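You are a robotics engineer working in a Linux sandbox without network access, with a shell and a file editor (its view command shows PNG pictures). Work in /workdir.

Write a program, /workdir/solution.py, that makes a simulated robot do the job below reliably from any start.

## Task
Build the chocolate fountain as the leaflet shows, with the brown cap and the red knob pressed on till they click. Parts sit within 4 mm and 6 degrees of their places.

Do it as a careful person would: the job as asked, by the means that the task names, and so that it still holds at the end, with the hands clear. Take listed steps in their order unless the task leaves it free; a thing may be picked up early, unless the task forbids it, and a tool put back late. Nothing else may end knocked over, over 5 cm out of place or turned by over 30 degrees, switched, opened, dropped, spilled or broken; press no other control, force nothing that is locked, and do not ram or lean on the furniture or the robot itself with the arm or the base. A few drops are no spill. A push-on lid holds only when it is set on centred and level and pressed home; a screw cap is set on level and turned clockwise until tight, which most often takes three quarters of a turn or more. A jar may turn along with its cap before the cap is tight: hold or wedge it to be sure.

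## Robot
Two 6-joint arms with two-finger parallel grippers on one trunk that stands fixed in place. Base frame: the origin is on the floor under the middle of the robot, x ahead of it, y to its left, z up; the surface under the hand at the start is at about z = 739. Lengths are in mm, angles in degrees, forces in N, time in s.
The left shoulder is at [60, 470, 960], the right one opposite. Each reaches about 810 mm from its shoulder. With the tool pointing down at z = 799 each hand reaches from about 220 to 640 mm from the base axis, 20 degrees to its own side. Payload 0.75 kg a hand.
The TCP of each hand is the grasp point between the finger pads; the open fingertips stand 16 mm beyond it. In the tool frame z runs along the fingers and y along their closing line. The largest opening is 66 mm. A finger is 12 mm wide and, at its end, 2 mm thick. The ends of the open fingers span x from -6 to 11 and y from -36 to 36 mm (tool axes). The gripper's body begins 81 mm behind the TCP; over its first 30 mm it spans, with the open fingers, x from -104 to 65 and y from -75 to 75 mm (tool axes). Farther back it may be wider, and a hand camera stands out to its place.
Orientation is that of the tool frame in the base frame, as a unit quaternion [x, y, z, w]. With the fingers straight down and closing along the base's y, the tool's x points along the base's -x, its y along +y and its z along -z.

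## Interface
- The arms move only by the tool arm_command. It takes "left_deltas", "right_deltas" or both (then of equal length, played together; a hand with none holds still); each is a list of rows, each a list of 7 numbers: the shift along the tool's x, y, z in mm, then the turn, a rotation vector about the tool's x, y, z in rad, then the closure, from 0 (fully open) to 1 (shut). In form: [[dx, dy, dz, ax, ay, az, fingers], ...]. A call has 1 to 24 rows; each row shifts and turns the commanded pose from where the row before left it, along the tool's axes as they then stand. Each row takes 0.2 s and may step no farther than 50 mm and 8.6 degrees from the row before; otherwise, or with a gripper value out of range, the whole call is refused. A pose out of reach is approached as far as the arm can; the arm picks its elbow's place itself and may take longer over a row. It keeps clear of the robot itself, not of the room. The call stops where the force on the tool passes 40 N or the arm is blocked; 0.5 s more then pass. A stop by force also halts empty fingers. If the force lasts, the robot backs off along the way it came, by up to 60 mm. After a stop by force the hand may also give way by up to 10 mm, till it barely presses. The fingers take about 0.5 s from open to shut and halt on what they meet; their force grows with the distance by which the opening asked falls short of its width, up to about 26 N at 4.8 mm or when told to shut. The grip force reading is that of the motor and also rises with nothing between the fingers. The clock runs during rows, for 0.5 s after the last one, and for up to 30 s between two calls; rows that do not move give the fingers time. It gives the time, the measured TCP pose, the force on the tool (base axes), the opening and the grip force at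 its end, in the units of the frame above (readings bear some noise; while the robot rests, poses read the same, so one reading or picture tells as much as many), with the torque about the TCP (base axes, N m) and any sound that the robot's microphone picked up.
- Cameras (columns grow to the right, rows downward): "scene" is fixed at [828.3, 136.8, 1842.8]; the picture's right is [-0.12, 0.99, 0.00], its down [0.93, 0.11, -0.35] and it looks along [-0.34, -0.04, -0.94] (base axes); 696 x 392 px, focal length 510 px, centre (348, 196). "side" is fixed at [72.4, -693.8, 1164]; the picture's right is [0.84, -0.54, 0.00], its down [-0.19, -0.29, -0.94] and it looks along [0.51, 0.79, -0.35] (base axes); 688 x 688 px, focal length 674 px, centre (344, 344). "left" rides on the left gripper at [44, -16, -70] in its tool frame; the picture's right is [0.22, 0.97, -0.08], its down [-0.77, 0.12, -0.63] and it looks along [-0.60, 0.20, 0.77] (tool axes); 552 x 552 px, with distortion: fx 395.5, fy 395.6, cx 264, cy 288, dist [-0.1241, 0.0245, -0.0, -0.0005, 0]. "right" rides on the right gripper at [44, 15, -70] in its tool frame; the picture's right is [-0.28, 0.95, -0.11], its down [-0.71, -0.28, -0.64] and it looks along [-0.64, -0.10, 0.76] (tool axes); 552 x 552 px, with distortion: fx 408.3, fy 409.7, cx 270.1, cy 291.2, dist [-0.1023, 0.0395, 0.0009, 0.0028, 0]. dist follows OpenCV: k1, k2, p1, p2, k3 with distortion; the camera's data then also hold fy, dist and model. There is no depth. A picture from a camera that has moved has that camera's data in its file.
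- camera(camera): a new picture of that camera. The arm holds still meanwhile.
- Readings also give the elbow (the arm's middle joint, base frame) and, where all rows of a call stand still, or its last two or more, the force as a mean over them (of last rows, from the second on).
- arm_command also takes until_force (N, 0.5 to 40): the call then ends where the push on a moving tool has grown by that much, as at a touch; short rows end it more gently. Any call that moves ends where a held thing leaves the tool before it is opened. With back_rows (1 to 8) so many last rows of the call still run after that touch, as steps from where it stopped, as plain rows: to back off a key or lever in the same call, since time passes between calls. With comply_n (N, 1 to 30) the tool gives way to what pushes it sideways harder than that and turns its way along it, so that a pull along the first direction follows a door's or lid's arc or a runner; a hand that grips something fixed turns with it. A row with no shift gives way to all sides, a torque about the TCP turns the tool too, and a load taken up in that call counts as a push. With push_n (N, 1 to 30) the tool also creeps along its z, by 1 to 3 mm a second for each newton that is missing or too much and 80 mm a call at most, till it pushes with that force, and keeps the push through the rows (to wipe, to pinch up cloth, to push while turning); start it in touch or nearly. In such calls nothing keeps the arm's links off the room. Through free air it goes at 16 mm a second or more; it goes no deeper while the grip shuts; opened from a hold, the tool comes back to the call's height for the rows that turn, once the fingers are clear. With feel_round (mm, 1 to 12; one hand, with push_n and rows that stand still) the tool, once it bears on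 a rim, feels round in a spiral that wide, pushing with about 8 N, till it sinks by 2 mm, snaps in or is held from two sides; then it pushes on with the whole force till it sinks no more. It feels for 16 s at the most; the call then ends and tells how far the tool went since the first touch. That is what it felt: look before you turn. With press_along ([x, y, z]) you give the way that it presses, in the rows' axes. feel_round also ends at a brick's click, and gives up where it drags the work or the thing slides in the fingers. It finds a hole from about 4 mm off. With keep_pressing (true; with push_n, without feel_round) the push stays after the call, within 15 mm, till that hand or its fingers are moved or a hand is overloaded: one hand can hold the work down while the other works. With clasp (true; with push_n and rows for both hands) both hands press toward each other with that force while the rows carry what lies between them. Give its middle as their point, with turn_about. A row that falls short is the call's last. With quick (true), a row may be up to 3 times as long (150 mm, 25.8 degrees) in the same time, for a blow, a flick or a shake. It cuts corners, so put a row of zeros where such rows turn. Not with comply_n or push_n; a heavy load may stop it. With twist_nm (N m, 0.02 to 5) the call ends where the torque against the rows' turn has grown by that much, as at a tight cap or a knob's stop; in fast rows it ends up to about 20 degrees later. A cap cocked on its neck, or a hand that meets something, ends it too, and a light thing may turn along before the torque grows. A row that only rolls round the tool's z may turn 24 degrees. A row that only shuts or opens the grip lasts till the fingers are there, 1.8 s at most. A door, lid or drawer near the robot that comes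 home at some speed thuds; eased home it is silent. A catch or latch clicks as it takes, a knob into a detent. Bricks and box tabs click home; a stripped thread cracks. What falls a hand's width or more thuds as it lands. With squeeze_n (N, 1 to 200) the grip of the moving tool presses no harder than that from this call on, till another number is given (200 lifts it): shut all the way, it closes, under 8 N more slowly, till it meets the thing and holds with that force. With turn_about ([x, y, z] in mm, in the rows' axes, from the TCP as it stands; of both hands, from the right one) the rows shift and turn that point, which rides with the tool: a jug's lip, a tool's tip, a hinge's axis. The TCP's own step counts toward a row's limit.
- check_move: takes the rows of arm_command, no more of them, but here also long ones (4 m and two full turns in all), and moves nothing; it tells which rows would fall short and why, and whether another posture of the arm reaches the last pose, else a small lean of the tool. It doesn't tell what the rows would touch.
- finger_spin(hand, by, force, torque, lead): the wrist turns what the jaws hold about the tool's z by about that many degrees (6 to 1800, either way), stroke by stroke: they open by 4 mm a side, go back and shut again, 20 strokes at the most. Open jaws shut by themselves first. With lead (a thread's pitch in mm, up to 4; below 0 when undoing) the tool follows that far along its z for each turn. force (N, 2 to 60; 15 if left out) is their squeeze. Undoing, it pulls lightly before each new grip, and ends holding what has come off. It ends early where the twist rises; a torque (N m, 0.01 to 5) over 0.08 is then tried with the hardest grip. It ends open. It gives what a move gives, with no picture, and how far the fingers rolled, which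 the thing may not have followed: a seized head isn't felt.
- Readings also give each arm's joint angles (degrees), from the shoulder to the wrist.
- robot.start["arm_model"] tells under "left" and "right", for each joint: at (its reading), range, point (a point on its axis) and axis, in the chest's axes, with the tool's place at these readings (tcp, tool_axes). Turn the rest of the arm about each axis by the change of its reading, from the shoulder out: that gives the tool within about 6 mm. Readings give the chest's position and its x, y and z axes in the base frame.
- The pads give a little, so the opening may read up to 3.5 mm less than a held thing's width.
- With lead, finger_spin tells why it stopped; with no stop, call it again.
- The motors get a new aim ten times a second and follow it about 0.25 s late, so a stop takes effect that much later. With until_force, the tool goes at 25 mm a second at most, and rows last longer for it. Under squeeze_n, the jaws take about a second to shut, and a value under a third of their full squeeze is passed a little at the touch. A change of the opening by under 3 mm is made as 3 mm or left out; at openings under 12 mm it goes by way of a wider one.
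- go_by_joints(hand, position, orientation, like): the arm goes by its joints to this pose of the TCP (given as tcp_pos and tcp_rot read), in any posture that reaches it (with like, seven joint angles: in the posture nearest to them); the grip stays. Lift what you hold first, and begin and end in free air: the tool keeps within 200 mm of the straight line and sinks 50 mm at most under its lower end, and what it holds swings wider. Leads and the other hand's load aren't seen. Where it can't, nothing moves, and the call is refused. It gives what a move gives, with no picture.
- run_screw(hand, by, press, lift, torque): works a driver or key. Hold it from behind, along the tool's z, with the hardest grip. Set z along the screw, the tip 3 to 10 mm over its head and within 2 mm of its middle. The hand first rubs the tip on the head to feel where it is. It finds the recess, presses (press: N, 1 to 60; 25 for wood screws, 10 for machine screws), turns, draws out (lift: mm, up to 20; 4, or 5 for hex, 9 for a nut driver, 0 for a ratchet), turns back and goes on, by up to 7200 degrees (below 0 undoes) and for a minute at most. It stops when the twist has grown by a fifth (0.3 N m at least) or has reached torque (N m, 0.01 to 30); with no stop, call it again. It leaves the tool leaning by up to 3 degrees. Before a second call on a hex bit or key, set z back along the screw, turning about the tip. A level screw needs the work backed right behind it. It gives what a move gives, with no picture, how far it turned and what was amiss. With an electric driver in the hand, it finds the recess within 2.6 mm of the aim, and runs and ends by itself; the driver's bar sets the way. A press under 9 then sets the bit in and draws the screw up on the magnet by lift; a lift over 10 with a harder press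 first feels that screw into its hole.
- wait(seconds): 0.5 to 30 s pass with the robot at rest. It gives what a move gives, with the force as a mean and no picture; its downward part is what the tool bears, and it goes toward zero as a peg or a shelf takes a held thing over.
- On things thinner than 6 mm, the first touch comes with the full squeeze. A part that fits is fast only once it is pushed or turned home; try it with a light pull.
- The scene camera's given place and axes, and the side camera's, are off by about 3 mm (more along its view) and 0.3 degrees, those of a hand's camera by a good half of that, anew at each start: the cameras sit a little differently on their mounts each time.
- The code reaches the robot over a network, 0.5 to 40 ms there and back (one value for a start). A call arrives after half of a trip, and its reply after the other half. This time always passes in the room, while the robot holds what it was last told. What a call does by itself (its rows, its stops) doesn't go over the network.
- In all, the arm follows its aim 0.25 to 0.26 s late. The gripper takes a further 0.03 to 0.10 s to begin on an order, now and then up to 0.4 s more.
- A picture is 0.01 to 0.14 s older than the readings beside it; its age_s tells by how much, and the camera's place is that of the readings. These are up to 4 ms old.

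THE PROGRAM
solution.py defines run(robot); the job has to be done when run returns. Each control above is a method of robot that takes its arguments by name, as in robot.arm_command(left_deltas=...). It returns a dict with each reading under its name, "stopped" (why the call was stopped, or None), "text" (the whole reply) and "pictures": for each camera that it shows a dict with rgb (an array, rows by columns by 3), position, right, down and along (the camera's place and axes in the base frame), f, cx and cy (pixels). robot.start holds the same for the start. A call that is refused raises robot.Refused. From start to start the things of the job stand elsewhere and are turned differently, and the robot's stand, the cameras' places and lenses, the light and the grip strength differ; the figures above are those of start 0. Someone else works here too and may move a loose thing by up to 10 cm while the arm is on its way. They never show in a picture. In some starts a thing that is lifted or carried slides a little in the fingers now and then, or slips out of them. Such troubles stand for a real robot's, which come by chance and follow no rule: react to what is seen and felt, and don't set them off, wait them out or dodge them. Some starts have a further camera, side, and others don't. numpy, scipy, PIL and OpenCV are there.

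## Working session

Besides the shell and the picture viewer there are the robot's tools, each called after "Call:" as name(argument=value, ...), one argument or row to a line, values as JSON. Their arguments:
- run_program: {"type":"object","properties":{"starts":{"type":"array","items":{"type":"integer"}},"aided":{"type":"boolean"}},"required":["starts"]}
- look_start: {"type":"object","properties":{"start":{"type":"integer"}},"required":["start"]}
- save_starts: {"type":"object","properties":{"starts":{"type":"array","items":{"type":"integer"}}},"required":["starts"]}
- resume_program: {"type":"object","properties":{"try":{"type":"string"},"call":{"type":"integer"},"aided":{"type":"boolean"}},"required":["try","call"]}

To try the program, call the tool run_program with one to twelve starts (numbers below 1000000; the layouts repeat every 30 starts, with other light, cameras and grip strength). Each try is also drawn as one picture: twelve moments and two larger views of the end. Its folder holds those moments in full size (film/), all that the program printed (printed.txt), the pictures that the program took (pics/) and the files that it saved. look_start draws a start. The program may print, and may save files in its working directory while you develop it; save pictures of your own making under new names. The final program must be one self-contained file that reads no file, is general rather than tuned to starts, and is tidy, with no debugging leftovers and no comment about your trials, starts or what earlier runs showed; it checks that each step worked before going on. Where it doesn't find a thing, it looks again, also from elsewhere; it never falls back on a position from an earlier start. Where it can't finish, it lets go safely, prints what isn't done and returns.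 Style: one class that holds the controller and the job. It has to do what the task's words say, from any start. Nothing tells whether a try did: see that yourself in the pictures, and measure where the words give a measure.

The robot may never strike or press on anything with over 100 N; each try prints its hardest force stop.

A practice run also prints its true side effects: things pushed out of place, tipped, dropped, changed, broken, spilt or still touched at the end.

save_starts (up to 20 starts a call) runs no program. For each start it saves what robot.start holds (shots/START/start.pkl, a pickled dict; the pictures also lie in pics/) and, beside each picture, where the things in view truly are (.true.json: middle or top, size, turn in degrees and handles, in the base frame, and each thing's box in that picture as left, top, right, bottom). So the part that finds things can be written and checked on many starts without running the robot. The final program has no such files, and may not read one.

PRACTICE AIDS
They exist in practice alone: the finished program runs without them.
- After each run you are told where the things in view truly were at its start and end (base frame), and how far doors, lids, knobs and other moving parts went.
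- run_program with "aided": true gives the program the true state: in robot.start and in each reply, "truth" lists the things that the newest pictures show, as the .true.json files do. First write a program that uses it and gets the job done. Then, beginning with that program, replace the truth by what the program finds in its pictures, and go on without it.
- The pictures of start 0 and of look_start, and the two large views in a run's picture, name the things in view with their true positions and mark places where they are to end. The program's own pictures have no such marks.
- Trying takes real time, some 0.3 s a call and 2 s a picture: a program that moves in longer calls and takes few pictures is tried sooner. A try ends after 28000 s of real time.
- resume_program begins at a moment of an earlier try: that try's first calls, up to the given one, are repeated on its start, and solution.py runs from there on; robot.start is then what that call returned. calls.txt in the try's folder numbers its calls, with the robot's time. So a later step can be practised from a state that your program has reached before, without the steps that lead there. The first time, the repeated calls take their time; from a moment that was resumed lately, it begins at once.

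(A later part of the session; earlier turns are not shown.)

```bash
cd /workdir && cat src/d_plan.py src/e_move.py
```

```text
    # ------------------------------------------------------- reach and clearance

    @staticmethod
    def invert(hand, poses):
        """Joint angles for poses of the tool."""
        x, y, z = np.moveaxis(poses[..., :3, 3] - WRIST_TO_TCP * poses[..., :3, Z] - SHOULDER[hand], -1, 0)
        bend = np.arccos(np.clip((x * x + y * y + z * z - UPPER_ARM ** 2 - FOREARM ** 2)
                                 / (2 * UPPER_ARM * FOREARM), -1, 1))
        lean = np.arctan2(np.hypot(x, y), z) - np.arctan2(FOREARM * np.sin(bend), UPPER_ARM + FOREARM * np.cos(bend))
        waist, lean, bend = np.arctan2(y, x) / DEG, lean / DEG, bend / DEG
        rest = turn(Y, -lean - bend) @ turn(Z, -waist) @ poses
        roll = np.arctan2(rest[..., Y, Z], rest[..., X, Z]) / DEG
        rest = turn(Z, -roll) @ rest
        pitch = np.arctan2(rest[..., X, Z], rest[..., Z, Z]) / DEG
        spin = np.arctan2(rest[..., Y, X], rest[..., Y, Y]) / DEG
        return np.stack([waist, lean - ELBOW_OFFSET, bend + ELBOW_OFFSET, roll, pitch, spin], -1)

    def solve(self, hand, poses):
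        """Joint readings that put the tool at the true poses."""
        return self.invert(hand, inv(self.foot_error(hand)) @ poses) - self.state[JOINTS[hand]] / DEG

    @staticmethod
    def strain(q):
        """Cost of postures near the joints' limits; infinite beyond them."""
        room = np.minimum(q - JOINT_LOW, JOINT_HIGH - q) / (10, 8, 30, 60, 16, 15)
        cost = np.clip(1 - room, 0, 1) ** 2 @ (1, 1, 3, 1, 2, 1)
        return np.where((room > 0).all(-1), cost + (q[..., 3] / 130) ** 2 + (q[..., 5] / 300) ** 2, np.inf)

    @staticmethod
    def piece_distance(piece, points):
        if piece.profile is None:
            return (points @ piece.planes[:, :3].T + piece.planes[:, 3]).max(-1)
        if piece.field is None:
            section = piece.profile if piece.profile[-1, 0] else np.vstack([piece.profile, piece.profile[0] * (0, 1)])
            image = np.ones((560, 300), np.uint8)
            cv2.fillPoly(image, [np.rint(2 * section + (0, 100)).astype(np.int32)], 0)
            piece.field = cv2.distanceTransform(image, cv2.DIST_L2, 5) / 2
        x, y, z = np.moveaxis(points - piece.at, -1, 0)
        rows, columns = np.clip(2 * z + 100.5, 0, 559), np.minimum(2 * np.sqrt(x * x + y * y) + 0.5, 299)
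        return piece.field[rows.astype(int), columns.astype(int)]

    def distance(self, thing, points):
        """Distance from a thing of points in its own frame; right up to 45 mm."""
        return self.scale * np.min([self.piece_distance(piece, points / self.scale)
                                    for piece in thing.pieces if piece.solid], axis=0)

    @staticmethod
    def skin(piece, spacing):
        """Points spread over a piece's surface."""
        if not hasattr(piece, "skin"):
            if piece.profile is None:
                shares = np.array([(a, b, 30 - a - b) for a in range(31) for b in range(31 - a)]) / 30
                corners, points = piece.faces.reshape(-1, 3), (shares @ piece.faces).reshape(-1, 3)
                points = np.vstack([np.linspace(*np.swapaxes(piece.edges, 0, 1), 30).reshape(-1, 3), points])
            else:
                section = np.linspace(piece.profile[:-1], piece.profile[1:], 12).reshape(-1, 2)
                points = np.swapaxes(moved(turn(Z, np.arange(0, 360, 6)), np.insert(section, 1, 0, 1)), 0, 1)
                corners, points = np.empty((0, 3)), points.reshape(-1, 3) + piece.at
            kept = np.unique(np.rint(points / spacing), axis=0, return_index=True)[1]
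            piece.skin = np.vstack([np.unique(corners, axis=0), points[kept]])
        return piece.skin

    def held(self, hand):
        return next((thing for thing in self.things if thing.carrier == hand), None)

    def arm_pieces(self, hand, frames, gap):
        """The arm from its elbow on, as (piece, poses); the fingers come first."""
        tool = frames[-1]
        pieces = [(piece, tool @ finger) for piece in FINGER for finger in self.finger_poses(gap)]
        return pieces + [(piece, tool) for piece in PALM] + [
            (CAMERA_BODY, tool @ self.mounts[hand]), (FOREARM_BODY, frames[3])]

    def clearance(self, hand, q, gap, skip=None, close=False, other=None):
        """Least distance, up to 40, of the arm and its load from all else, for rows q of joint angles.

        With close, the hand is at work: its fingertips may come nearer, and what is vague doesn't bar it.
        The other arm counts in the postures given as other, by default in its present one.
        """
        frames = self.true_chain(hand, q)
        bodies = [(self.skin(piece, 5 if i < 2 else 14), poses)
                  for i, (piece, poses) in enumerate(self.arm_pieces(hand, frames, gap))]
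        load = self.held(hand)
        if load and load is not skip:
            bodies += [(self.skin(piece, 8) * self.scale, frames[-1] @ load.local) for piece in load.pieces]
        solids = [(ROBOT_SHELF, np.eye(4))]
        solids += [(piece, self.pose(thing) @ np.diag([self.scale] * 3 + [1])) for thing in self.things
                   if thing is not skip and thing is not load for piece in thing.pieces if piece.solid]
        for posture in [self.joints(OTHER[hand])] if other is None else other:
            solids += self.arm_pieces(OTHER[hand], self.true_chain(OTHER[hand], posture), FULL_GAP)
        least = np.full(len(q), 40.0)
        middles = [(points.min(0) + points.max(0)) / 2 for points, _ in bodies]
        radii = np.array([norm(points - middle, axis=1).max() for (points, _), middle in zip(bodies, middles)])
        middles = np.array([moved(poses, middle[None])[:, 0] for (_, poses), middle in zip(bodies, middles)])
        for i, (points, poses) in enumerate(bodies):
            above = (poses[:, Z, :3] @ points.T).min(1) + poses[:, Z, 3] - self.table
            least = np.minimum(least, np.where(close & (i < 2) & (above > 0), 40, above))
        for piece, pose in solids:
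            inverse = inv(pose)
            local = moved(inverse, middles.reshape(-1, 3)).reshape(middles.shape)
            gaps = norm(local - np.clip(local, *piece.extent), axis=-1) - radii[:, None]
            for i in np.flatnonzero((gaps < least).any(1)):
                (points, poses), near = bodies[i], (gaps[i] < least) & (least > 0)
                if near.any():
                    apart = self.piece_distance(piece, moved(inverse @ poses[near], points)).min(1)
                    if close and (piece.vague or i < 2):
                        apart = MARGIN + (2.5 + apart / 2 if piece.vague else 4 * apart - 1)
                    least[near] = np.minimum(least[near], apart)
        return least

    def overhead(self, hand, x, y, tilt, height=SURVEY_HEIGHT):
        """Joints for the tool high over the table, y counting to the hand's own side."""
        heading = np.arctan2(y * SIDE[hand] - SHOULDER[hand][Y], x - SHOULDER[hand][X]) / DEG / 2
        return self.solve(hand, shift(x, y * SIDE[hand], height) @ turn(Z, heading) @ turn(Y, 180 - tilt))

    def route(self, hand, goal, gap):
        """Joint angles, closely spaced, on a free way to the goal, and the distance gone at each."""
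        start, ways = self.joints(hand), []
        detours = product(((0.5,), (0,), (1,), (0, 1), (0.25, 0.75), (0, 0.5, 1)), (0, 35, 80, 150, 240), (0, 60, 150))
        for shares, up, back in [((), 0, 0), *detours]:
            stops = [start + share * (goal - start) for share in shares]
            stops = [self.solve(hand, shift(-back * np.cos(q[0] * DEG), -back * np.sin(q[0] * DEG), up)
                                @ self.true_chain(hand, q)[-1]) for q in stops]
            stops = np.array([start, *np.clip(np.reshape(stops, (-1, 6)), JOINT_LOW, JOINT_HIGH), goal])
            lengths = norm(np.diff(stops, axis=0) * (9, 9, 7, 3.5, 4, 3), axis=1) + 1e-3
            ways.append((np.r_[0, np.cumsum(lengths)], stops))
        best = (-np.inf,)
        for gone, stops in sorted(ways, key=lambda way: way[0][-1]):
            along = np.linspace(0, gone[-1], int(gone[-1] / 14) + 3)
            path = np.transpose([np.interp(along, gone, angles) for angles in stops.T])
            room = self.clearance(hand, path, gap)
            wanted = np.minimum(28, np.minimum(room[0] + 0.15 * along, room[-1] + 0.15 * along[::-1]))
            best = max(best, (((room + 1) / np.maximum(wanted, 1)).min(), path, along), key=lambda way: way[0])
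            if best[0] >= 1:
                break
        if best[0] < 0.4:
            raise NoWay(f"no free way for the {hand} hand")
        return best[1:]

    def grips(self, part):
        """Poses of the tool in the part's frame to hold it by, and what each costs."""
        entry = part.step
        radius, lean = entry.wall or (0, 0)
        ways = product(range(-40, 41, 10), (-1, 1)) if entry.wall else product(np.arange(-60, 96, 7.5), (0,))
        tilts, sides = np.array(list(ways)).T
        grips = (shift(y=sides * radius * self.scale) @ turn(X, -sides * lean) @ turn(Y, 180 - tilts)
                 @ shift(-3.5, 0, -entry.pad))
        lowest = moved(grips, FINGER_SILHOUETTE[1:3])[..., Z].min(1)
        heights = np.maximum(entry.grip * self.scale, entry.floor * self.scale + 1.5 - lowest)
        return shift(z=heights) @ grips, (tilts / 30 if entry.wall else (tilts - 15) / 45) ** 2

    def stances(self, hand, part, grips, pose, rise, drop, gap, press=False):
        """For each grip, the cheapest way to have the part at the pose or up to `drop` over it.

        The hand must be able to move it up from there to `rise`, and to back off with open fingers.
        To press, the shoulder needs some degrees left before its end.
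        """
        headings = np.arange(-180, 180, 3)
        heights = [z for z in (0, 3, 6, 10, 15, 20, 28, 35, 50) if z <= drop]
        heights = np.r_[heights, np.linspace(heights[-1], rise, int((rise - heights[-1]) / 30) + 2)[1:]]
        tools = shift(z=heights) @ (pose @ turn(Z, headings) @ grips[:, None]).reshape(-1, 1, 4, 4)

        def costs_at(poses, wanted):
            q = self.solve(hand, poses)
            costs = np.where(wanted, self.strain(q), np.inf)
            costs[np.isinf(costs[:, -1])] = np.inf
            able = np.isfinite(costs)
            room = self.clearance(hand, q[able], gap, part, close=True, other=())
            costs[able] += np.where(room < MARGIN, np.inf, 26 * np.clip(1 - (room - MARGIN) / 18, 0, 1) ** 4)
            return costs

        tried = np.isfinite(self.strain(self.solve(hand, tools[:, -1])))
        tried &= np.cumsum(tried) % (1 + tried.sum() // 250) == 0
        column = np.maximum.accumulate(costs_at(tools, tried[:, None])[:, ::-1], axis=1)[:, ::-1]
        column += np.where(heights <= drop, heights / 20, np.inf)
        level, rows = column.argmin(1), np.arange(len(column))
        tools, costs = tools[rows, level], column[rows, level]
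        costs += 0.3 * costs_at(tools[:, None] @ shift(z=[-20, -STANDOFF]), np.isfinite(costs)[:, None]).max(1)
        if press:
            costs += 30 * np.clip((self.solve(hand, tools)[:, 1] - JOINT_END[1] + 8) / 6, 0, 1) ** 2
        best = costs.reshape(len(grips), -1).argmin(1) + np.arange(len(grips)) * len(headings)
        return [Record(hand=hand, grip=grip, cost=costs[i], tool=tools[i], drop=heights[level[i]],
                       heading=headings[i % len(headings)], rise=rise, gap=gap) for grip, i in zip(grips, best)]

    def take_stances(self, hand, part, grips, pose):
        site, rise = part.step, 75 if part.kind == "auger" else 35
        if norm(pose[:2, 3] - self.seat(site)[:2]) < 10:
            rise = self.entry(site)[Z] + site.hover + site.lead * self.scale - pose[Z, 3]
        return self.stances(hand, part, grips, pose, rise, 0, min(FULL_GAP, site.width + 26))

    def put_stances(self, hand, part, grips):
        site, gap = part.step, min(FULL_GAP, part.step.width + 14)
        rise = self.entry(site)[Z] + site.hover + site.lead * self.scale - self.seat(site)[Z]
        return self.stances(hand, part, grips, shift(*self.seat(site)), rise, site.drop, gap, site.press > 0)

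    def seat(self, site):
        """Where the part's foot is to end."""
        return moved(self.pose(self.thing("base")), np.array([[*site.at, site.seat]]) * self.scale)[0]

    def entry(self, site):
        """Where the part's foot is as it meets its host."""
        mouth = np.array([[*(site.at if site.host == "base" else (0, 0)), site.mouth]])
        return moved(self.pose(self.thing(site.host)), mouth * self.scale)[0] - (0, 0, site.lead * self.scale)

    def free_spots(self, part):
        """Poses to stand the part at with room round it, those in easy reach of both hands first.

        Only between the places where parts have stood is there sure to be a table.
        """
        if part.kind == "auger":
            return self.pose(self.thing("block")) @ shift(z=[6])
        spots = np.array(list(product(range(250, 651, 20), range(-500, 501, 20), (self.table,))))
        spots = spots[(spots[:, :2] @ self.table_sides[:, :2].T + self.table_sides[:, 2]).max(1) < -0.65 * part.radius]
        disc = turn(Z, np.arange(0, 360, 20))[:, None, :3, X] * np.linspace(0, part.radius + 14, 6)[:, None]
        for thing, pose in [(thing, self.pose(thing)) for thing in self.things if thing is not part] + self.reserved:
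            points = moved(inv(pose), spots[:, None] + disc.reshape(-1, 3) + (0, 0, 8))
            spots = spots[self.distance(thing, points).min(1) > 10]
        return shift(*spots[np.argsort(norm((spots[:, :2] - (330, 0)) * (1, 0.7), axis=1))].T)

    @contextmanager
    def supposing(self, moves):
        """For planning, has the things stand at other poses for a while; moves are (thing, pose)."""
        before = [(thing, thing.carrier, thing.local) for thing, _ in moves]
        for thing, pose in moves:
            thing.carrier, thing.local = None, shift(z=-self.table) @ pose
        try:
            yield
        finally:
            for thing, carrier, local in before:
                thing.carrier, thing.local = carrier, local

    def built_up_to(self, part, wanted=True):
        earlier = self.parts[:self.parts.index(part) * wanted]
        return self.supposing([(other, shift(*self.seat(other.step))) for other in earlier])

    def plan(self, part, early=False):
        """The cheapest way to get the part to its site: its cost, the stance to take it in and perhaps a spot.

        On a spot the part waits to be taken anew. One that is taken early, before its turn, needs one.
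        """
        grips, costs = self.grips(part)

        def cheapest(takes, puts):
            return min(((cost + take.cost + put.cost, take) for cost, take, put in zip(np.tile(costs, 2), takes, puts)),
                       key=lambda option: option[0])

        def at(pose):
            return [stance for hand in HANDS for stance in self.take_stances(hand, part, grips, pose)]

        takes = at(self.pose(part))
        with self.built_up_to(part, early):
            puts = [stance for hand in HANDS for stance in self.put_stances(hand, part, grips)]
        best = (np.inf, None, None) if early else (*cheapest(takes, puts), None)
        least = RELAY_COST + min(take.cost for take in takes) + min(put.cost for put in puts)
        for count, spot in enumerate(self.free_spots(part)[:120:3]):
            if best[0] <= least + 1 + count / 2:
                break
            first, take = cheapest(takes, at(spot))
            with self.built_up_to(part, early):
                second = cheapest(at(spot), puts)[0] if np.isfinite(first) else 0
            best = min(best, (RELAY_COST + first + second, take, spot), key=lambda option: option[0])
        return best

    def forecast(self, part):
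        """What the part's step will cost if it is left where it is till its turn."""
        with self.built_up_to(part):
            return self.plan(part)[0]

    def burden(self, parts):
        """The least cost of these parts' steps."""
        total = 0.0
        for part in parts:
            if np.isfinite(total):
                later = self.forecast(part)
                total += later if later < RELAY_COST else min(later, self.plan(part, early=True)[0])
        return total

    def in_the_way(self, place):
        """The things on the table that the base or its basin would touch at this place."""
        base, basin = self.thing("base"), self.thing("basin")
        bodies = (base, place), (basin, place @ shift(*HUB, basin.step.seat))
        return [thing for thing in self.things if thing is not base and thing.carrier is None and any(
            self.distance(body, moved(inv(pose) @ self.pose(thing), self.skin(thing.pieces[0], 8))).min() < 13
            for body, pose in bodies)]

    def drag_stance(self, way):
        """How to hold the base by its spindle to slide it that way. An arm is strong enough only along its length."""
        base, stances = self.thing("base"), []
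        (grips, costs), skews = self.grips(base), np.add.outer((-90, 90), range(-45, 46, 15)).ravel()
        tools = shift(*self.seat(SPINDLE)) @ turn(Z, np.arctan2(way[Y], way[X]) / DEG + skews) @ grips[:, None]
        tools = tools.reshape(-1, 4, 4)
        for hand in HANDS:
            along = unit(self.seat(SPINDLE)[:2] - SHOULDER[hand][:2]) @ unit(way[:2])
            total = np.add.outer(2 * costs, 3 * np.cos(skews * DEG) ** 2).ravel()
            total += 20 * (1 - along ** 2) if abs(along) > 0.87 else np.inf
            for q in self.solve(hand, np.array([tools, tools @ shift(z=-STANDOFF), shift(*way) @ tools])):
                room = self.clearance(hand, q, 56, base, close=True, other=())
                total += np.where(room > MARGIN + 6, self.strain(q) / 2, np.inf)
            stances.append(Record(hand=hand, tool=tools[total.argmin()], cost=total.min(), gap=56, rise=0))
        return min(stances, key=lambda stance: stance.cost)

    def arrange(self):
        """Orders the two parts of the last step, and gives a place for the base at which all sites are in reach."""
        base, best = self.thing("base"), (np.inf, self.parts, None)
        orders = self.parts, self.parts[:-2] + self.parts[:-3:-1]
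        hemmed = [part for part in self.parts[:-2] if part.carrier is not base and self.burden([part]) > 12]
        hemmed += self.parts[-2:]
        for (length, toll), bearing in [((0, 0), 0), *product(((42, 12), (65, 24)), range(0, 360, 20))]:
            way, hub = turn(Z, bearing)[:3, X] * length, self.pose(base) @ shift(*HUB)
            place = shift(*way) @ hub @ turn(Z, -TRAIL * way @ hub[:3, Y]) @ inv(shift(*HUB))
            if length and best[0] > toll + 5:
                toll += self.drag_stance(way).cost
                self.reserved = [(base, place)]
                toll += sum(2 + thing.radius / 20 if thing in self.parts and len(self.free_spots(thing)) > 2 else np.inf
                            for thing in self.in_the_way(place))
                self.reserved = []
            for swapped, self.parts in enumerate(orders):
                if best[0] > toll + 3 * swapped + 5:
                    with self.supposing([(base, place)]):
                        option = toll + 3 * swapped + self.burden(hemmed), self.parts, place if length else None
                    best = min(best, option, key=lambda option: option[0])
        _, self.parts, place = best
        return place

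    def viewpoints(self, hand, targets, across=None, other=None):
        """Joints from which the hand's camera shows the target points, the best first.

        With across, a direction, it prefers to look square to that.
        """
        middle, mount = targets.mean(0), self.mounts[hand]
        heading, tilt, distance = np.array(list(product(range(-120, 121, 15), range(-10, 51, 10),
                                                        (165, 200, 250, 320, 400)))).T
        sight = unit(mount[:3, Z] - 0.22 * mount[:3, Y])
        tools = (shift(*middle) @ turn(Z, heading) @ turn(Y, 180 - tilt)
                 @ shift(*-(mount[:3, 3] + distance[:, None] * sight).T))
        q = self.solve(hand, tools)
        costs = 0.4 * self.strain(q) + distance / 120 + ((tilt - 15) / 20) ** 2
        if across is not None:
            costs += 2 * (unit((tools[:, :3, :3] @ sight)[:, :2]) @ unit(across[:2])) ** 2
        able = np.flatnonzero(np.isfinite(costs))
        able = able[self.clearance(hand, q[able], FULL_GAP, other=other) > 28]
        able = able[np.argsort(costs[able])[:30]]
        for i in able:
            view = Record(camera=hand, reading=self.reading, pose=tools[i] @ mount)
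            costs[i] -= 5 * self.unhidden(moved(inv(view.pose), targets), self.screens(view)).mean()
        return q[able[np.argsort(costs[able])]]

    # -------------------------------------------------------------------- moving

    def follow(self, hand, poses):
        """Commands the poses, as the arm reads them, one a row. False if the arm was stopped."""
        rows, reached, last = [], [], self.command[hand]
        for pose in poses:
            twist = to_twist(inv(last) @ pose)
            count = int(max(norm(twist[:3]) / 49, norm(twist[3:]) / (8.4 * DEG))) + 1
            for target in [last @ from_twist(twist * (i + 1) / count) for i in range(count)]:
                rows.append([*to_twist(inv(last) @ target).tolist(), self.closure[hand]])
                reached.append(last := target)
        for change in np.diff(self.invert(hand, np.array([self.command[hand], *reached])), axis=0):
            self.play[hand] = np.clip(self.play[hand] + change, -PLAY, PLAY)
        for first in range(0, len(rows), 24):
            self.reading = self.robot.arm_command(**{hand + "_deltas": rows[first:first + 24]})
            self.clicks += any(sound in str(self.reading.get("heard")) for sound in ("snap", "click"))
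            if self.reading["stopped"] or "out of reach" in self.reading["text"]:
                self.command[hand] = self.read_pose(hand)
                return False
            self.command[hand] = reached[first:first + 24][-1]
        return True

    def gap(self, hand):
        return self.reading[hand + "_finger_gap"]

    def set_gap(self, hand, gap):
        self.closure[hand] = max(0.0, float(1 - gap / FULL_GAP))
        self.follow(hand, [self.command[hand]] * 2)

    def travel(self, hand, goal, gap=None):
        """Takes the arm to the joint angles by a free way; empty fingers open to the gap meanwhile."""
        if self.clearance(hand, self.joints(hand)[None], self.gap(hand))[0] < 1:
            self.glide(hand, shift(z=STANDOFF) @ self.tool(hand))
        load = self.held(hand)
        gap = None if load else gap
        if gap is not None:
            self.closure[hand] = float(1 - gap / FULL_GAP)
        for _ in range(3):
            path, along = self.route(hand, goal, max(self.gap(hand), gap or 0))
            shares = np.linspace(0, 1, int(along[-1] / (32 if load else 48)) + 3)[1:]
            eased = along[-1] * (shares - 0.6 * np.sin(2 * np.pi * shares) / (2 * np.pi))
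            q = np.transpose([np.interp(eased, along, angles) for angles in path.T])
            done = self.follow(hand, shift(z=SAG) @ self.chain(hand, q)[-1])
            self.check_hold(hand)
            miss = to_twist(inv(self.read_pose(hand)) @ self.chain(hand, goal)[-1])
            if norm(miss[:3]) < 30 and norm(miss[3:]) < 5 * DEG:
                return
            if done:
                self.command[hand] = self.read_pose(hand)
        raise NoWay(f"the {hand} hand doesn't get to its goal")

    def park(self, hand):
        goal = self.overhead(hand, *PARKED)
        if np.abs(goal - self.joints(hand)).max() > 4:
            self.travel(hand, goal, FULL_GAP)

    def jacobian(self, hand, point):
        """Shift of a point that rides with the tool, and the tool's rotation, for a degree of each joint."""
        return adjoint(shift(*-point)) @ self.tool_frame(hand)[1][:, JOINTS[hand]] * DEG

    def turn_joints(self, hand, changes):
        """Commands rows of changes of the joint angles, each counted from the present command."""
        q = np.minimum(self.invert(hand, self.command[hand]) + changes, JOINT_END - 0.1)
        return self.follow(hand, self.chain(hand, q)[-1])

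    def lead(self, hand):
        """How far the joints' command is ahead of them."""
        return self.invert(hand, self.command[hand]) - self.joints(hand)

    def relax(self, hand, lead):
        """Takes the push off the arm by going back to a lead that it had in free air."""
        play = self.play[hand]
        self.turn_joints(hand, np.linspace(0, lead - play - self.lead(hand), 4)[1:])
        self.play[hand] = 0 * play

    def nudge(self, hand, step, rotation, point, pace=10.0):
        """Shifts a point of the tool and turns the tool about it, in the base's axes. Gives the shift to expect.

        A big joint that turns round must first cross its play, so small amends are left to the wrist.
        """
        jacobian, wanted, options = self.jacobian(hand, point), np.r_[step, rotation] / LEEWAY, []
        for moving in product((0, 1), (0, 1), (0, 1), (1,), (1,), (1,)):
            free = jacobian * moving / LEEWAY[:, None]
            change = np.linalg.solve(free.T @ free + 0.005 * np.eye(6), free.T @ wanted)
            crossing = moving * (np.sign(change) * PLAY - self.play[hand])
            options.append((norm(free @ change - wanted) ** 2 + 6 * np.abs(crossing).sum(), change, crossing))
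        _, change, crossing = min(options, key=lambda option: option[0])
        count = int(max(norm(step) / pace, np.abs(change).max() / 3) + np.abs(crossing).max()) + 1
        self.turn_joints(hand, np.linspace(crossing, crossing + change, count + 1)[1:])
        return jacobian[:3] @ change

    def glide(self, hand, goal):
        """Takes the tool along a straight line to near a true pose."""
        tool = self.tool(hand)
        twist = to_twist(inv(tool) @ goal)
        shares = np.linspace(0, 1, int(norm(twist[:3]) / 10) + 2)
        q = self.solve(hand, np.array([tool @ from_twist(share * twist) for share in shares]))
        self.turn_joints(hand, q[1:] - q[0] + np.sign(q[-1] - q[0]) * PLAY - self.play[hand])

    def jiggle(self, hand, point, radius):
        """Leads a point of the tool to and fro in a level star, by the wrist alone."""
        sideways = self.jacobian(hand, point)[:2] * (0, 0, 0, 1, 1, 0)
        by_wrist = np.linalg.solve(sideways.T @ sideways + 0.3 * np.eye(6), sideways.T)
        star = np.pad(radius * turn(Z, 100 * radius + np.arange(7) * 154)[:, :2, X], ((1, 1), (0, 0)))
        legs = np.linspace(star[:-1], star[1:], int(radius) + 2, axis=1)[:, 1:]
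        self.turn_joints(hand, legs.reshape(-1, 2) @ by_wrist.T)

    def error(self, hand, goal, point):
        """Shift and rotation that the tool's point still lacks to the goal pose, and where it is."""
        tool = self.tool(hand)
        here, there = moved(np.array([tool, goal]), np.array([point], float))[:, 0]
        return there - here, to_twist(goal @ inv(tool))[3:], here

    def reach(self, hand, goal, tolerance, tries=6, point=(3.5, 0, 12), warily=False):
        """Moves straight to a true pose nearby, working off what sag and friction leave.

        It goes no lower at a touch. Warily, it gives up and returns False if something holds the arm back.
        """
        lead, play = self.lead(hand), self.play[hand]
        for _ in range(tries):
            if self.reading[hand + "_force"][Z] > TOUCH:
                goal = shift(z=max(0, 2 - self.error(hand, goal, point)[0][Z])) @ goal
            step, rotation, here = self.error(hand, goal, point)
            if norm(step) < tolerance and norm(rotation) < max(1.0, tolerance / 2) * DEG:
                break
            if norm(step) > 12:
                self.glide(hand, goal)
            else:
                self.nudge(hand, step, rotation, here)
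            lag = self.jacobian(hand, here)[:3] @ (self.lead(hand) - self.play[hand] - lead + play)
            if warily and lag @ unit(step) > 16:
                self.relax(hand, lead)
                return False
        return True
```

```bash
cd /workdir && cat src/b_see.py
```

```text
class FountainJob:
    """The controller and the job."""

    def __init__(self, robot):
        self.robot = robot
        self.reading = robot.start
        self.things = []
        self.state = np.r_[np.zeros(48), 739.0, 1.0]
        self.cov = np.diag(np.r_[ARM_ERROR, ARM_ERROR, 8.0, 0.03] ** 2)
        self.last_look = {hand: self.joints(hand) for hand in HANDS}
        self.command = {hand: self.read_pose(hand) for hand in HANDS}
        self.play = {hand: np.zeros(6) for hand in HANDS}
        self.closure = dict.fromkeys(HANDS, 0.0)
        self.mounts = {}
        self.parts = []
        self.table_sides = None
        self.reserved = []
        self.stance = None
        self.clicks = 0

    # ---------------------------------------------------------------- kinematics

    def joints(self, hand, reading=None):
        angles = np.array((reading or self.reading)[hand + "_joint angles"])
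        return np.delete(angles, 2) * np.where([1, 0, 0, 1, 0, 1], -SIDE[hand], 1)

    def read_pose(self, hand, reading=None):
        reading = reading or self.reading
        pose = shift(*reading[hand + "_tcp_pos"])
        pose[:3, :3] = Rotation.from_quat(reading[hand + "_tcp_rot"]).as_matrix()
        return pose

    @staticmethod
    def chain(hand, q):
        """Frames of the six joints and of the tool for joint angles q."""
        q = np.moveaxis(q, -1, 0)
        frames = [shift(*SHOULDER[hand]) @ turn(Z, q[0])]
        for link in (turn(Y, q[1] + ELBOW_OFFSET), shift(z=UPPER_ARM) @ turn(Y, q[2] - ELBOW_OFFSET),
                     shift(z=FOREARM) @ turn(Z, q[3]), turn(Y, q[4]), turn(Z, q[5]), shift(z=WRIST_TO_TCP)):
            frames.append(frames[-1] @ link)
        return frames

    def foot_error(self, hand):
        return shift(*SHOULDER[hand]) @ from_twist(self.state[FOOT[hand]]) @ shift(*-SHOULDER[hand])

    def true_chain(self, hand, q):
        foot = self.foot_error(hand)
        return [foot @ frame for frame in self.chain(hand, q + self.state[JOINTS[hand]] / DEG)]

    def likeness(self, hand, q):
        """How much of the posture's own error at the last picture still holds at q."""
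        return np.exp(-(norm(q - self.last_look[hand]) / 20) ** 2)

    def tool_frame(self, hand, reading=None):
        """True pose of the tool, and its twist for a change in each of the filter's states."""
        q = self.joints(hand, reading)
        frames = self.true_chain(hand, q)
        rounding = inv(self.chain(hand, q)[-1]) @ self.read_pose(hand, reading)
        pose = frames[-1] @ rounding @ from_twist(self.state[WOBBLE[hand]] * self.likeness(hand, q))
        basis = np.zeros((6, len(self.cov)))
        basis[:, JOINTS[hand]] = np.transpose([adjoint(frame)[:, 3 + axis]
                                               for frame, axis in zip(frames, (Z, Y, Y, Z, Y, Z))])
        basis[:, FOOT[hand]] = adjoint(shift(*SHOULDER[hand]))
        basis[:, WOBBLE[hand]] = adjoint(pose)
        return pose, basis

    def tool(self, hand):
        return self.tool_frame(hand)[0]

    def eye(self, hand):
        return (self.tool(hand) @ self.mounts[hand])[:3, 3]

    # -------------------------------------------------------------------- filter

    @property
    def scale(self):
        return self.state[SCALE]

    @property
    def table(self):
        return self.state[TABLE]

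    def carrier_frame(self, carrier):
        """Frame of what bears a thing: a hand, another thing, or the table (None)."""
        if carrier in HANDS:
            return self.tool_frame(carrier)
        if carrier:
            return self.thing_frame(carrier)
        basis = np.zeros((6, len(self.cov)))
        basis[Z, TABLE] = 1
        return shift(z=self.table), basis

    def thing_frame(self, thing):
        pose, basis = self.carrier_frame(thing.carrier)
        pose = pose @ thing.local
        basis[:, thing.slot] = adjoint(pose)
        return pose, basis

    def pose(self, thing):
        return self.carrier_frame(thing.carrier)[0] @ thing.local

    @staticmethod
    def new_thing(kind, local, pieces=None):
        """A thing on the table that the filter doesn't hold yet."""
        pieces = pieces or SHAPES[kind]
        points = np.vstack([piece.edges.reshape(-1, 3) if piece.profile is None else
                            np.vstack([np.insert(piece.profile * (sign, 1), 1, 0, 1) + piece.at for sign in (-1, 1)])
                            for piece in pieces])
        middle = (points.min(0) + points.max(0)) / 2
        return Thing(kind=kind, pieces=pieces, carrier=None, local=local, slot=None, middle=middle,
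                     bound=norm(points - middle, axis=1).max(), radius=max(piece.extent[1, Y] for piece in pieces),
                     height=points[:, Z].max(), score=0.0, lost=False, last_seen=None, clicks=0)

    def adopt(self, thing, spread):
        thing.slot = slice(len(self.cov), len(self.cov) + 6)
        self.cov = np.pad(self.cov, (0, 6))
        self.things.append(thing)
        self.loosen(thing, spread)

    def attach(self, thing, carrier, pose, spread):
        """From now on the thing rides on the carrier, at about this pose."""
        thing.carrier = carrier
        thing.local = inv(self.carrier_frame(carrier)[0]) @ pose
        self.cov[thing.slot, :] = self.cov[:, thing.slot] = 0
        self.loosen(thing, spread)

    def loosen(self, thing, spread):
        """Allows for a move of (sideways, upward, tilt, spin) in the thing's own axes."""
        side, up, tilt, spin = spread
        self.cov[thing.slot, thing.slot] += np.diag([side, side, up, tilt * DEG, tilt * DEG, spin * DEG]) ** 2

    def snapshot(self):
        return self.state.copy(), self.cov.copy(), [(thing, thing.carrier, thing.local) for thing in self.things]

    def restore(self, snapshot):
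        self.state, self.cov, self.things = snapshot[0].copy(), snapshot[1].copy(), []
        for thing, thing.carrier, thing.local in snapshot[2]:
            self.things.append(thing)

    def change_posture(self, hand, q):
        kept, slot = self.likeness(hand, q), WOBBLE[hand]
        self.state[slot] *= kept
        self.cov[slot, :] *= kept
        self.cov[:, slot] *= kept
        self.cov[slot, slot] += (1 - kept ** 2) * np.diag(WOBBLE_ERROR ** 2)
        self.last_look[hand] = q

    def correct(self, link, information, pull):
        """Kalman update by a measurement of link @ state, given in information form."""
        cross = self.cov @ link.T
        gain = cross @ inv(np.eye(len(link)) + information @ link @ cross)
        step = gain @ pull
        self.cov -= gain @ information @ cross.T
        self.cov = (self.cov + self.cov.T) / 2
        self.state += step[:FIRST_THING]
        for thing in self.things:
            thing.local = thing.local @ from_twist(step[thing.slot])

    # ------------------------------------------------------------------ pictures

    def make_view(self, camera, picture, reading):
        """A picture with its edges and, for eight directions, the distance to the nearest one."""
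        given = shift(*picture["position"])
        given[:3, :3] = Rotation.from_matrix(np.c_[picture["right"], picture["down"], picture["along"]]).as_matrix()
        rgb = np.asarray(picture["rgb"], np.float32)
        opponent = np.array([[1, 1, 1], [0.9, -0.9, 0], [0.45, 0.45, -0.9]], np.float32) * 8
        tone = cv2.GaussianBlur(np.sqrt(rgb + 10) @ opponent.T, (0, 0), 0.7)
        dx, dy = (cv2.Sobel(tone, cv2.CV_32F, *order) / 8 for order in ((1, 0), (0, 1)))
        strength = np.sqrt((dx ** 2 + dy ** 2).sum(2))
        grain = max(0.45, float(np.percentile(strength, 40)))
        edges = cv2.Canny((dx * 64).astype(np.int16), (dy * 64).astype(np.int16),
                          64 * 2.2 * grain, 64 * 3.5 * grain, L2gradient=True) > 0
        angle = np.arctan2(2 * (dx * dy).sum(2), (dx ** 2 - dy ** 2).sum(2)) / 2
        gaps = []
        for k in range(8):
            alike = edges & (np.abs(np.cos(angle - k * np.pi / 8)) > np.cos(20 * DEG))
            gap = cv2.distanceTransform((~alike).astype(np.uint8), cv2.DIST_L2, 3)
            gaps.append(np.minimum(gap * 4, 255).astype(np.uint8))
        view = Record(camera=camera, reading=reading, given=given, rgb=rgb.astype(np.uint8), tone=tone, grain=grain,
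                      gaps=np.array(gaps), edge_pixels=np.argwhere(edges)[:, ::-1].astype(float),
                      edge_angles=angle[edges], edge_strength=strength[edges], size=np.array(edges.shape[::-1]),
                      focal=np.array([picture["f"], picture.get("fy", picture["f"])]),
                      centre=np.array([picture["cx"], picture["cy"]]) - 0.5,
                      dist=np.array(picture.get("dist", np.zeros(5)), float))
        self.place_view(view)
        return view

    def place_view(self, view):
        """Sets the camera's true pose from the filter's present state."""
        view.pose, view.basis = view.given, np.zeros((6, len(self.cov)))
        if view.camera in HANDS:
            mount = MOUNT[view.camera]
            tool, view.basis = self.tool_frame(view.camera, view.reading)
            view.pose = (tool @ inv(self.read_pose(view.camera, view.reading)) @ view.given
                         @ from_twist(self.state[mount]))
            view.basis[:, mount] = adjoint(view.pose)

    @staticmethod
    def pixels(view, points):
        """Pixels of points given in the camera's frame."""
        depth = np.maximum(points[..., Z], 1)
        u, v = points[..., X] / depth, points[..., Y] / depth
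        k1, k2, p1, p2, k3 = view.dist
        r2 = np.minimum(u * u + v * v, 1.6)
        radial = 1 + r2 * (k1 + r2 * (k2 + r2 * k3)) + 2 * np.clip(p1 * v + p2 * u, -0.1, 0.1)
        return np.stack([u * radial + p2 * r2, v * radial + p1 * r2], -1) * view.focal + view.centre

    @staticmethod
    def rays(view, pixels):
        matrix = np.r_[np.c_[np.diag(view.focal), view.centre], [[0, 0, 1]]]
        flat = cv2.undistortPoints(pixels[:, None], matrix, view.dist)[:, 0]
        return np.c_[flat, np.ones(len(flat))] @ view.pose[:3, :3].T

    @staticmethod
    def in_frame(view, pixels):
        return ((pixels > 3) & (pixels < view.size - 4)).all(-1)

    @staticmethod
    def piece_outline(piece, eye, step):
        """Points and tangents on the creases and silhouettes of a piece, as seen from the eye."""
        points, tangents = [], []

        def add_line(start, end):
            count = max(1, int(norm(end - start) / step))
            points.append(start + np.outer((np.arange(count) + 0.5) / count, end - start))
            tangents.append(np.tile(unit(end - start), (count, 1)))

        if piece.profile is None:
            for edge in piece.edges:
                add_line(*edge)
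            return np.vstack(points), np.vstack(tangents)
        if piece.pitch:
            (radius, low), (_, high), rise = *piece.profile[1:3], piece.pitch / (2 * np.pi)
            angles = np.arange(low / rise, high / rise, step / radius)
            cos, sin = radius * np.cos(angles), radius * np.sin(angles)
            return np.c_[cos, sin, rise * angles], unit(np.c_[-sin, cos, rise + 0 * angles])
        profile, eye = piece.profile, eye - piece.at
        normals = unit(np.diff(profile, axis=0))[:, ::-1] * (1, -1)
        swing = normals[:, 0] * np.hypot(*eye[:2])
        facing = normals[:, 1] * (eye[Z] - profile[:-1, 1]) - normals[:, 0] * profile[:-1, 0]
        bearing, closed = np.arctan2(eye[Y], eye[X]), (profile[0] == profile[-1]).all()
        for i, (radius, height) in enumerate(profile[:-1]):
            if abs(facing[i]) < abs(swing[i]):
                for angle in bearing + np.array([-1, 1]) * np.arccos(-facing[i] / swing[i]):
                    add_line(*profile[i:i + 2, [0, 0, 1]] * (np.cos(angle), np.sin(angle), 1))
            count = max(12, int(2 * np.pi * radius / step)) if radius else 0
            angles = np.arange(count) * 2 * np.pi / max(count, 1)
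            before, after = (swing[k] * np.cos(angles) + facing[k] > 0 for k in (i - 1, i))
            if i == 0 and not closed:
                shown = after & piece.solid
            else:
                shown = before | after if normals[i] @ normals[i - 1] < 0.745 else before != after
            cos, sin = np.cos(angles[shown] + bearing), np.sin(angles[shown] + bearing)
            points.append(np.stack([radius * cos, radius * sin, height + 0 * cos], 1))
            tangents.append(np.stack([-sin, cos, 0 * cos], 1))
        return np.vstack(points) + piece.at, np.vstack(tangents)

    @staticmethod
    def piece_hides(piece, points, eye):
        """Which of the points lie behind the piece."""
        length = norm(eye - points, axis=1, keepdims=True)
        ray = (eye - points) / length
        with np.errstate(divide="ignore", invalid="ignore"):
            if piece.profile is None:
                slope = ray @ piece.planes[:, :3].T
                reach = -(points @ piece.planes[:, :3].T + piece.planes[:, 3] + 0.1) / slope
                entry = np.where(slope < 0, reach, -np.inf).max(1)
                return (entry > 0) & (entry < np.where(slope > 0, reach, length).min(1))
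            points = points - piece.at
            (r, z), (dr, dz) = piece.profile[:-1].T, np.diff(piece.profile, axis=0).T
            dz = np.where(dz == 0, 1e-3, dz)
            radius, flare = r + dr / dz * (points[:, 2:] - z), dr / dz * ray[:, 2:]
            a = (ray[:, :2] ** 2).sum(1, keepdims=True) - flare ** 2
            b = (points[:, :2] * ray[:, :2]).sum(1, keepdims=True) - radius * flare
            c = (points[:, :2] ** 2).sum(1, keepdims=True) - radius ** 2
            reach = (-b + np.array([-1, 1])[:, None, None] * np.sqrt(b * b - a * c)) / a
            share = (points[:, 2:] + reach * ray[:, 2:] - z) / dz
            crossed = (share >= 0) & (share <= 1)
            hidden = (crossed & (reach > 0.4) & (reach < length)).any((0, 2))
        if piece.pitch:
            ends = np.maximum([np.where(crossed, reach, 1e3).min((0, 2)), np.where(crossed, reach, 0).max((0, 2))], 0.4)
            x, y, z = np.moveaxis(points + ends[..., None] * ray, -1, 0)
            winding = np.floor(z / piece.pitch - np.unwrap(np.arctan2(y, x), axis=0) / (2 * np.pi))
            hidden &= winding[0] != winding[1]
        return hidden

    @staticmethod
    def finger_poses(gap):
        return [np.diag([1, sign, 1, 1]) @ shift(y=gap / 2) for sign in (-1, 1)]

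    def screens(self, view):
        """All that may hide something in this view, with its pose in the camera's frame."""
        to_camera, sized = inv(view.pose), np.diag([self.scale] * 3 + [1])
        screens = [Record(thing=thing, pose=to_camera @ self.pose(thing) @ sized, pieces=thing.pieces,
                          middle=thing.middle, bound=thing.bound) for thing in self.things]
        for hand in HANDS:
            tool = to_camera @ self.tool_frame(hand, view.reading)[0]
            screens += [Record(thing=None, pose=tool @ finger, pieces=FINGER, middle=np.array([0, 10, -35]), bound=60)
                        for finger in self.finger_poses(view.reading[hand + "_finger_gap"] - 1)]
            if hand != view.camera:
                screens.append(Record(thing=None, pose=tool, pieces=PALM, middle=np.array([-20, 0, -125]), bound=110))
        for screen in screens:
            screen.inverse = inv(screen.pose)
        return screens

    def unhidden(self, points, screens, but=None):
        """Which of the points, given in the camera's frame, no screen hides."""
        shown = np.ones(len(points), bool)
        sight = unit(points)
        for screen in screens:
            if but is not None and screen.thing is but:
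                continue
            middle = moved(screen.pose, screen.middle[None])[0]
            along = np.maximum(sight @ middle, 0)
            near = shown & (middle @ middle - along ** 2 < (screen.bound * 1.05) ** 2)
            if near.any():
                local = moved(screen.inverse, points[near])
                shown[near] = ~np.any([self.piece_hides(piece, local, screen.inverse[:3, 3])
                                       for piece in screen.pieces], axis=0)
        return shown

    def outline(self, view, thing, relative, screens, spacing=4.0):
        """The visible outline of a thing whose pose in the camera's frame is relative, or None."""
        middle = moved(relative, thing.middle[None] * self.scale)[0]
        distance = norm(middle)
        if distance > thing.bound and np.arccos(middle[Z] / distance) - np.arcsin(thing.bound / distance) > 0.85:
            return None
        eye = inv(relative)[:3, 3] / self.scale
        step = max(spacing * distance / view.focal[0], thing.bound / 25)
        points, tangents = map(np.vstack, zip(*[self.piece_outline(piece, eye, step) for piece in thing.pieces]))
        own = ~np.any([self.piece_hides(piece, points, eye) for piece in thing.pieces], axis=0)
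        points, tangents = points[own] * self.scale, tangents[own]
        seen = moved(relative, points)
        shown = self.in_frame(view, self.pixels(view, seen))
        shown[shown] = self.unhidden(seen[shown], screens, thing)
        if shown.sum() < 8:
            return None
        return Record(points=points[shown], tangents=tangents[shown], share=shown.mean(),
                      mm_per_px=distance / view.focal[0])

    def draw(self, view, outline, relative):
        """Pixels and normals of an outline, and the pixels' flow with the thing's twist and scale."""
        seen = moved(relative, outline.points)
        pixels = self.pixels(view, seen)
        slope = np.swapaxes(self.pixels(view, seen[:, None] + 0.01 * relative[:3, :3].T) - pixels[:, None], 1, 2) * 100
        normals = unit((slope @ outline.tangents[..., None])[:, ::-1, 0] * (-1, 1))
        flow = np.concatenate([slope, np.cross(outline.points[:, None], slope),
                               slope @ outline.points[..., None] / self.scale], 2)
        return pixels, normals, flow

    @staticmethod
    def edge_fit(view, pixels, normals, tolerance):
        """For each pixel, from 0 to 1, how near an edge with that normal lies."""
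        direction = np.rint(np.arctan2(normals[..., Y], normals[..., X]) * 8 / np.pi).astype(int) % 8
        column, row = np.moveaxis(np.clip(pixels + 0.5, 0, view.size - 1).astype(int), -1, 0)
        return np.exp(-0.5 * (np.arange(256) / 4 / tolerance) ** 2)[view.gaps[direction, row, column]]

    @staticmethod
    def edge_peaks(view, pixels, normals, reach):
        """Offsets and weights of the edges that cross each normal within reach."""
        offsets = np.arange(-reach - 1, reach + 2)
        line = pixels[:, None] + offsets[:, None] * normals[:, None]
        aside = normals[:, None, ::-1] * (-1.3, 1.3)
        tones = np.mean([cv2.remap(view.tone, (line + k * aside).astype(np.float32), None, cv2.INTER_LINEAR,
                                   borderMode=cv2.BORDER_REPLICATE) for k in (-1, 0, 1)], axis=0)
        slope = norm(np.diff(tones, axis=1), axis=2)
        before, here, after = slope[:, :-2], slope[:, 1:-1], slope[:, 2:]
        peak = (here > before) & (here >= after)
        fraction = 0.5 * (before - after) / np.minimum(before - 2 * here + after, -1e-6)
        return (offsets[1:-2] + 0.5 + np.where(peak, fraction, 0),
                peak * np.clip((here / view.grain - 1.8) / 4, 0, 1))

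    def rough_twists(self, view, outline, relative, prior):
        """A few twists within the prior that lay the outline near edges."""
        pixels, normals, flow = (array[::len(array) // 120 + 1] for array in self.draw(view, outline, relative))
        values, vectors = np.linalg.eigh(prior)
        root = vectors * np.sqrt(np.maximum(values, 0))
        flow = flow @ root
        spread = np.sqrt((flow ** 2).sum() / len(flow) / 2)
        if spread < 1.5:
            return np.zeros((1, 7)), spread
        random = np.random.default_rng(0)
        best, width = np.zeros((1, 7)), 1.3
        while True:
            tries = np.repeat(best, 2400 // len(best), 0)
            tries = np.vstack([best, tries + width * random.normal(size=tries.shape)])
            flows = (tries @ flow.reshape(-1, 7).T).reshape(len(tries), -1, 2)
            tolerance = max(1.2, width * spread / 9)
            merit = self.edge_fit(view, pixels + flows, normals, tolerance).mean(1) - 0.004 * (tries ** 2).sum(1)
            kept = []
            for i in np.argsort(-merit)[:150]:
                if len(kept) < 8 and all(np.abs(flows[i] - flows[k]).mean() > 1.2 * tolerance for k in kept):
                    kept.append(i)
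            best, width = tries[kept], width / 2
            if width * spread < 2.5:
                return best[:3] @ root.T, spread

    def refine(self, view, outline, relative, prior, twist):
        """Draws the outline onto the edges, beginning at the given twist and change of scale."""
        noise = 0.4 + 0.08 / outline.mm_per_px
        worth = min(1.0, 20 * np.sqrt(outline.share) / len(outline.points))
        rows = np.arange(len(outline.points))
        for tolerances in ((3.0, 2.3, 1.8), (1.5, 1.2, 1.2)):
            sized = Record(points=outline.points * (1 + twist[6] / self.scale), tangents=outline.tangents)
            pixels, normals, flow = self.draw(view, sized, relative @ from_twist(twist))
            slope = (normals[:, None] @ flow)[:, 0]
            offsets, weights = self.edge_peaks(view, pixels, normals, 6)
            offsets = offsets + (slope @ twist)[:, None]
            for tolerance in tolerances:
                tolerance = np.hypot(tolerance, 0.2 / outline.mm_per_px)
                fits = weights * np.exp(-0.5 * ((offsets - (slope @ twist)[:, None]) / tolerance) ** 2)
                chosen = fits.argmax(1)
                weighted = slope.T * fits[rows, chosen] * worth / noise ** 2
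                information, pull = weighted @ slope, weighted @ offsets[rows, chosen]
                strain = np.linalg.solve(np.eye(7) + information @ prior, pull)
                twist = prior @ strain
        return Record(twist=twist, information=information, pull=pull, score=fits[rows, chosen].mean(),
                      surprise=twist @ strain, share=outline.share)

    def measure(self, view, thing, screens):
        """Matches one thing in one view and, if it fits, corrects the filter. None if out of sight."""
        self.place_view(view)
        pose, basis = self.thing_frame(thing)
        relative = inv(view.pose) @ pose
        outline = self.outline(view, thing, relative, screens)
        if outline is None or outline.share < 0.12:
            return None
        link = np.vstack([adjoint(inv(pose)) @ (basis - view.basis), np.eye(1, len(self.cov), SCALE)])
        prior = link @ self.cov @ link.T
        twists, spread = self.rough_twists(view, outline, relative, prior)
        if spread > 3 and outline.share < 0.3 and len(outline.points) < 60:
            return None
        matches = []
        for twist in twists:
            if twist.any():
                twist = self.refine(view, outline, relative, prior, twist).twist
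                outline = self.outline(view, thing, relative @ from_twist(twist), screens) or outline
            matches.append(self.refine(view, outline, relative, prior, twist))
        match = max(matches, key=lambda match: match.score - 0.004 * match.surprise)
        match.spread = spread
        match.good = match.score > (0.5 if spread > 3 else 0.42) and match.surprise < 30
        if match.good:
            self.correct(link, match.information, match.pull)
        return match

    def study(self, view, things):
        """Measures the things in a hand's view, in the given order."""
        self.change_posture(view.camera, self.joints(view.camera, view.reading))
        self.place_view(view)
        screens, matches = self.screens(view), []
        for thing in things:
            matches.append(self.measure(view, thing, screens))
            if matches[-1] and matches[-1].good and matches[-1].spread > 3:
                self.place_view(view)
                screens = self.screens(view)
        return matches

    def calibrate_mount(self, view):
        """Corrects the camera's place on its hand by the silhouette of the open fingers."""
        hand = view.camera
        corners = np.array([moved(finger, FINGER_SILHOUETTE)
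                            for finger in self.finger_poses(view.reading[hand + "_finger_gap"])])
        edges = np.stack([corners[:, :-1], corners[:, 1:]], 2).reshape(-1, 2, 3)
        points = np.linspace(edges[:, 0], edges[:, 1], 22)[1:-1].reshape(-1, 3)
        tangents = np.tile(unit(edges[:, 1] - edges[:, 0]), (20, 1))
        self.place_view(view)
        tool, basis = self.tool_frame(hand, view.reading)
        relative = inv(view.pose) @ tool
        shown = self.in_frame(view, self.pixels(view, moved(relative, points)))
        outline = Record(points=points[shown], tangents=tangents[shown], share=0.01, mm_per_px=0.2)
        link = np.pad(adjoint(inv(tool)) @ (basis - view.basis), ((0, 1), (0, 0)))
        prior = link @ self.cov @ link.T
        match = max((self.refine(view, outline, relative, prior, twist)
                     for twist in self.rough_twists(view, outline, relative, prior)[0]), key=lambda match: match.score)
        if match.score > 0.7:
            self.correct(link, match.information, match.pull)
        return match.score > 0.7
```

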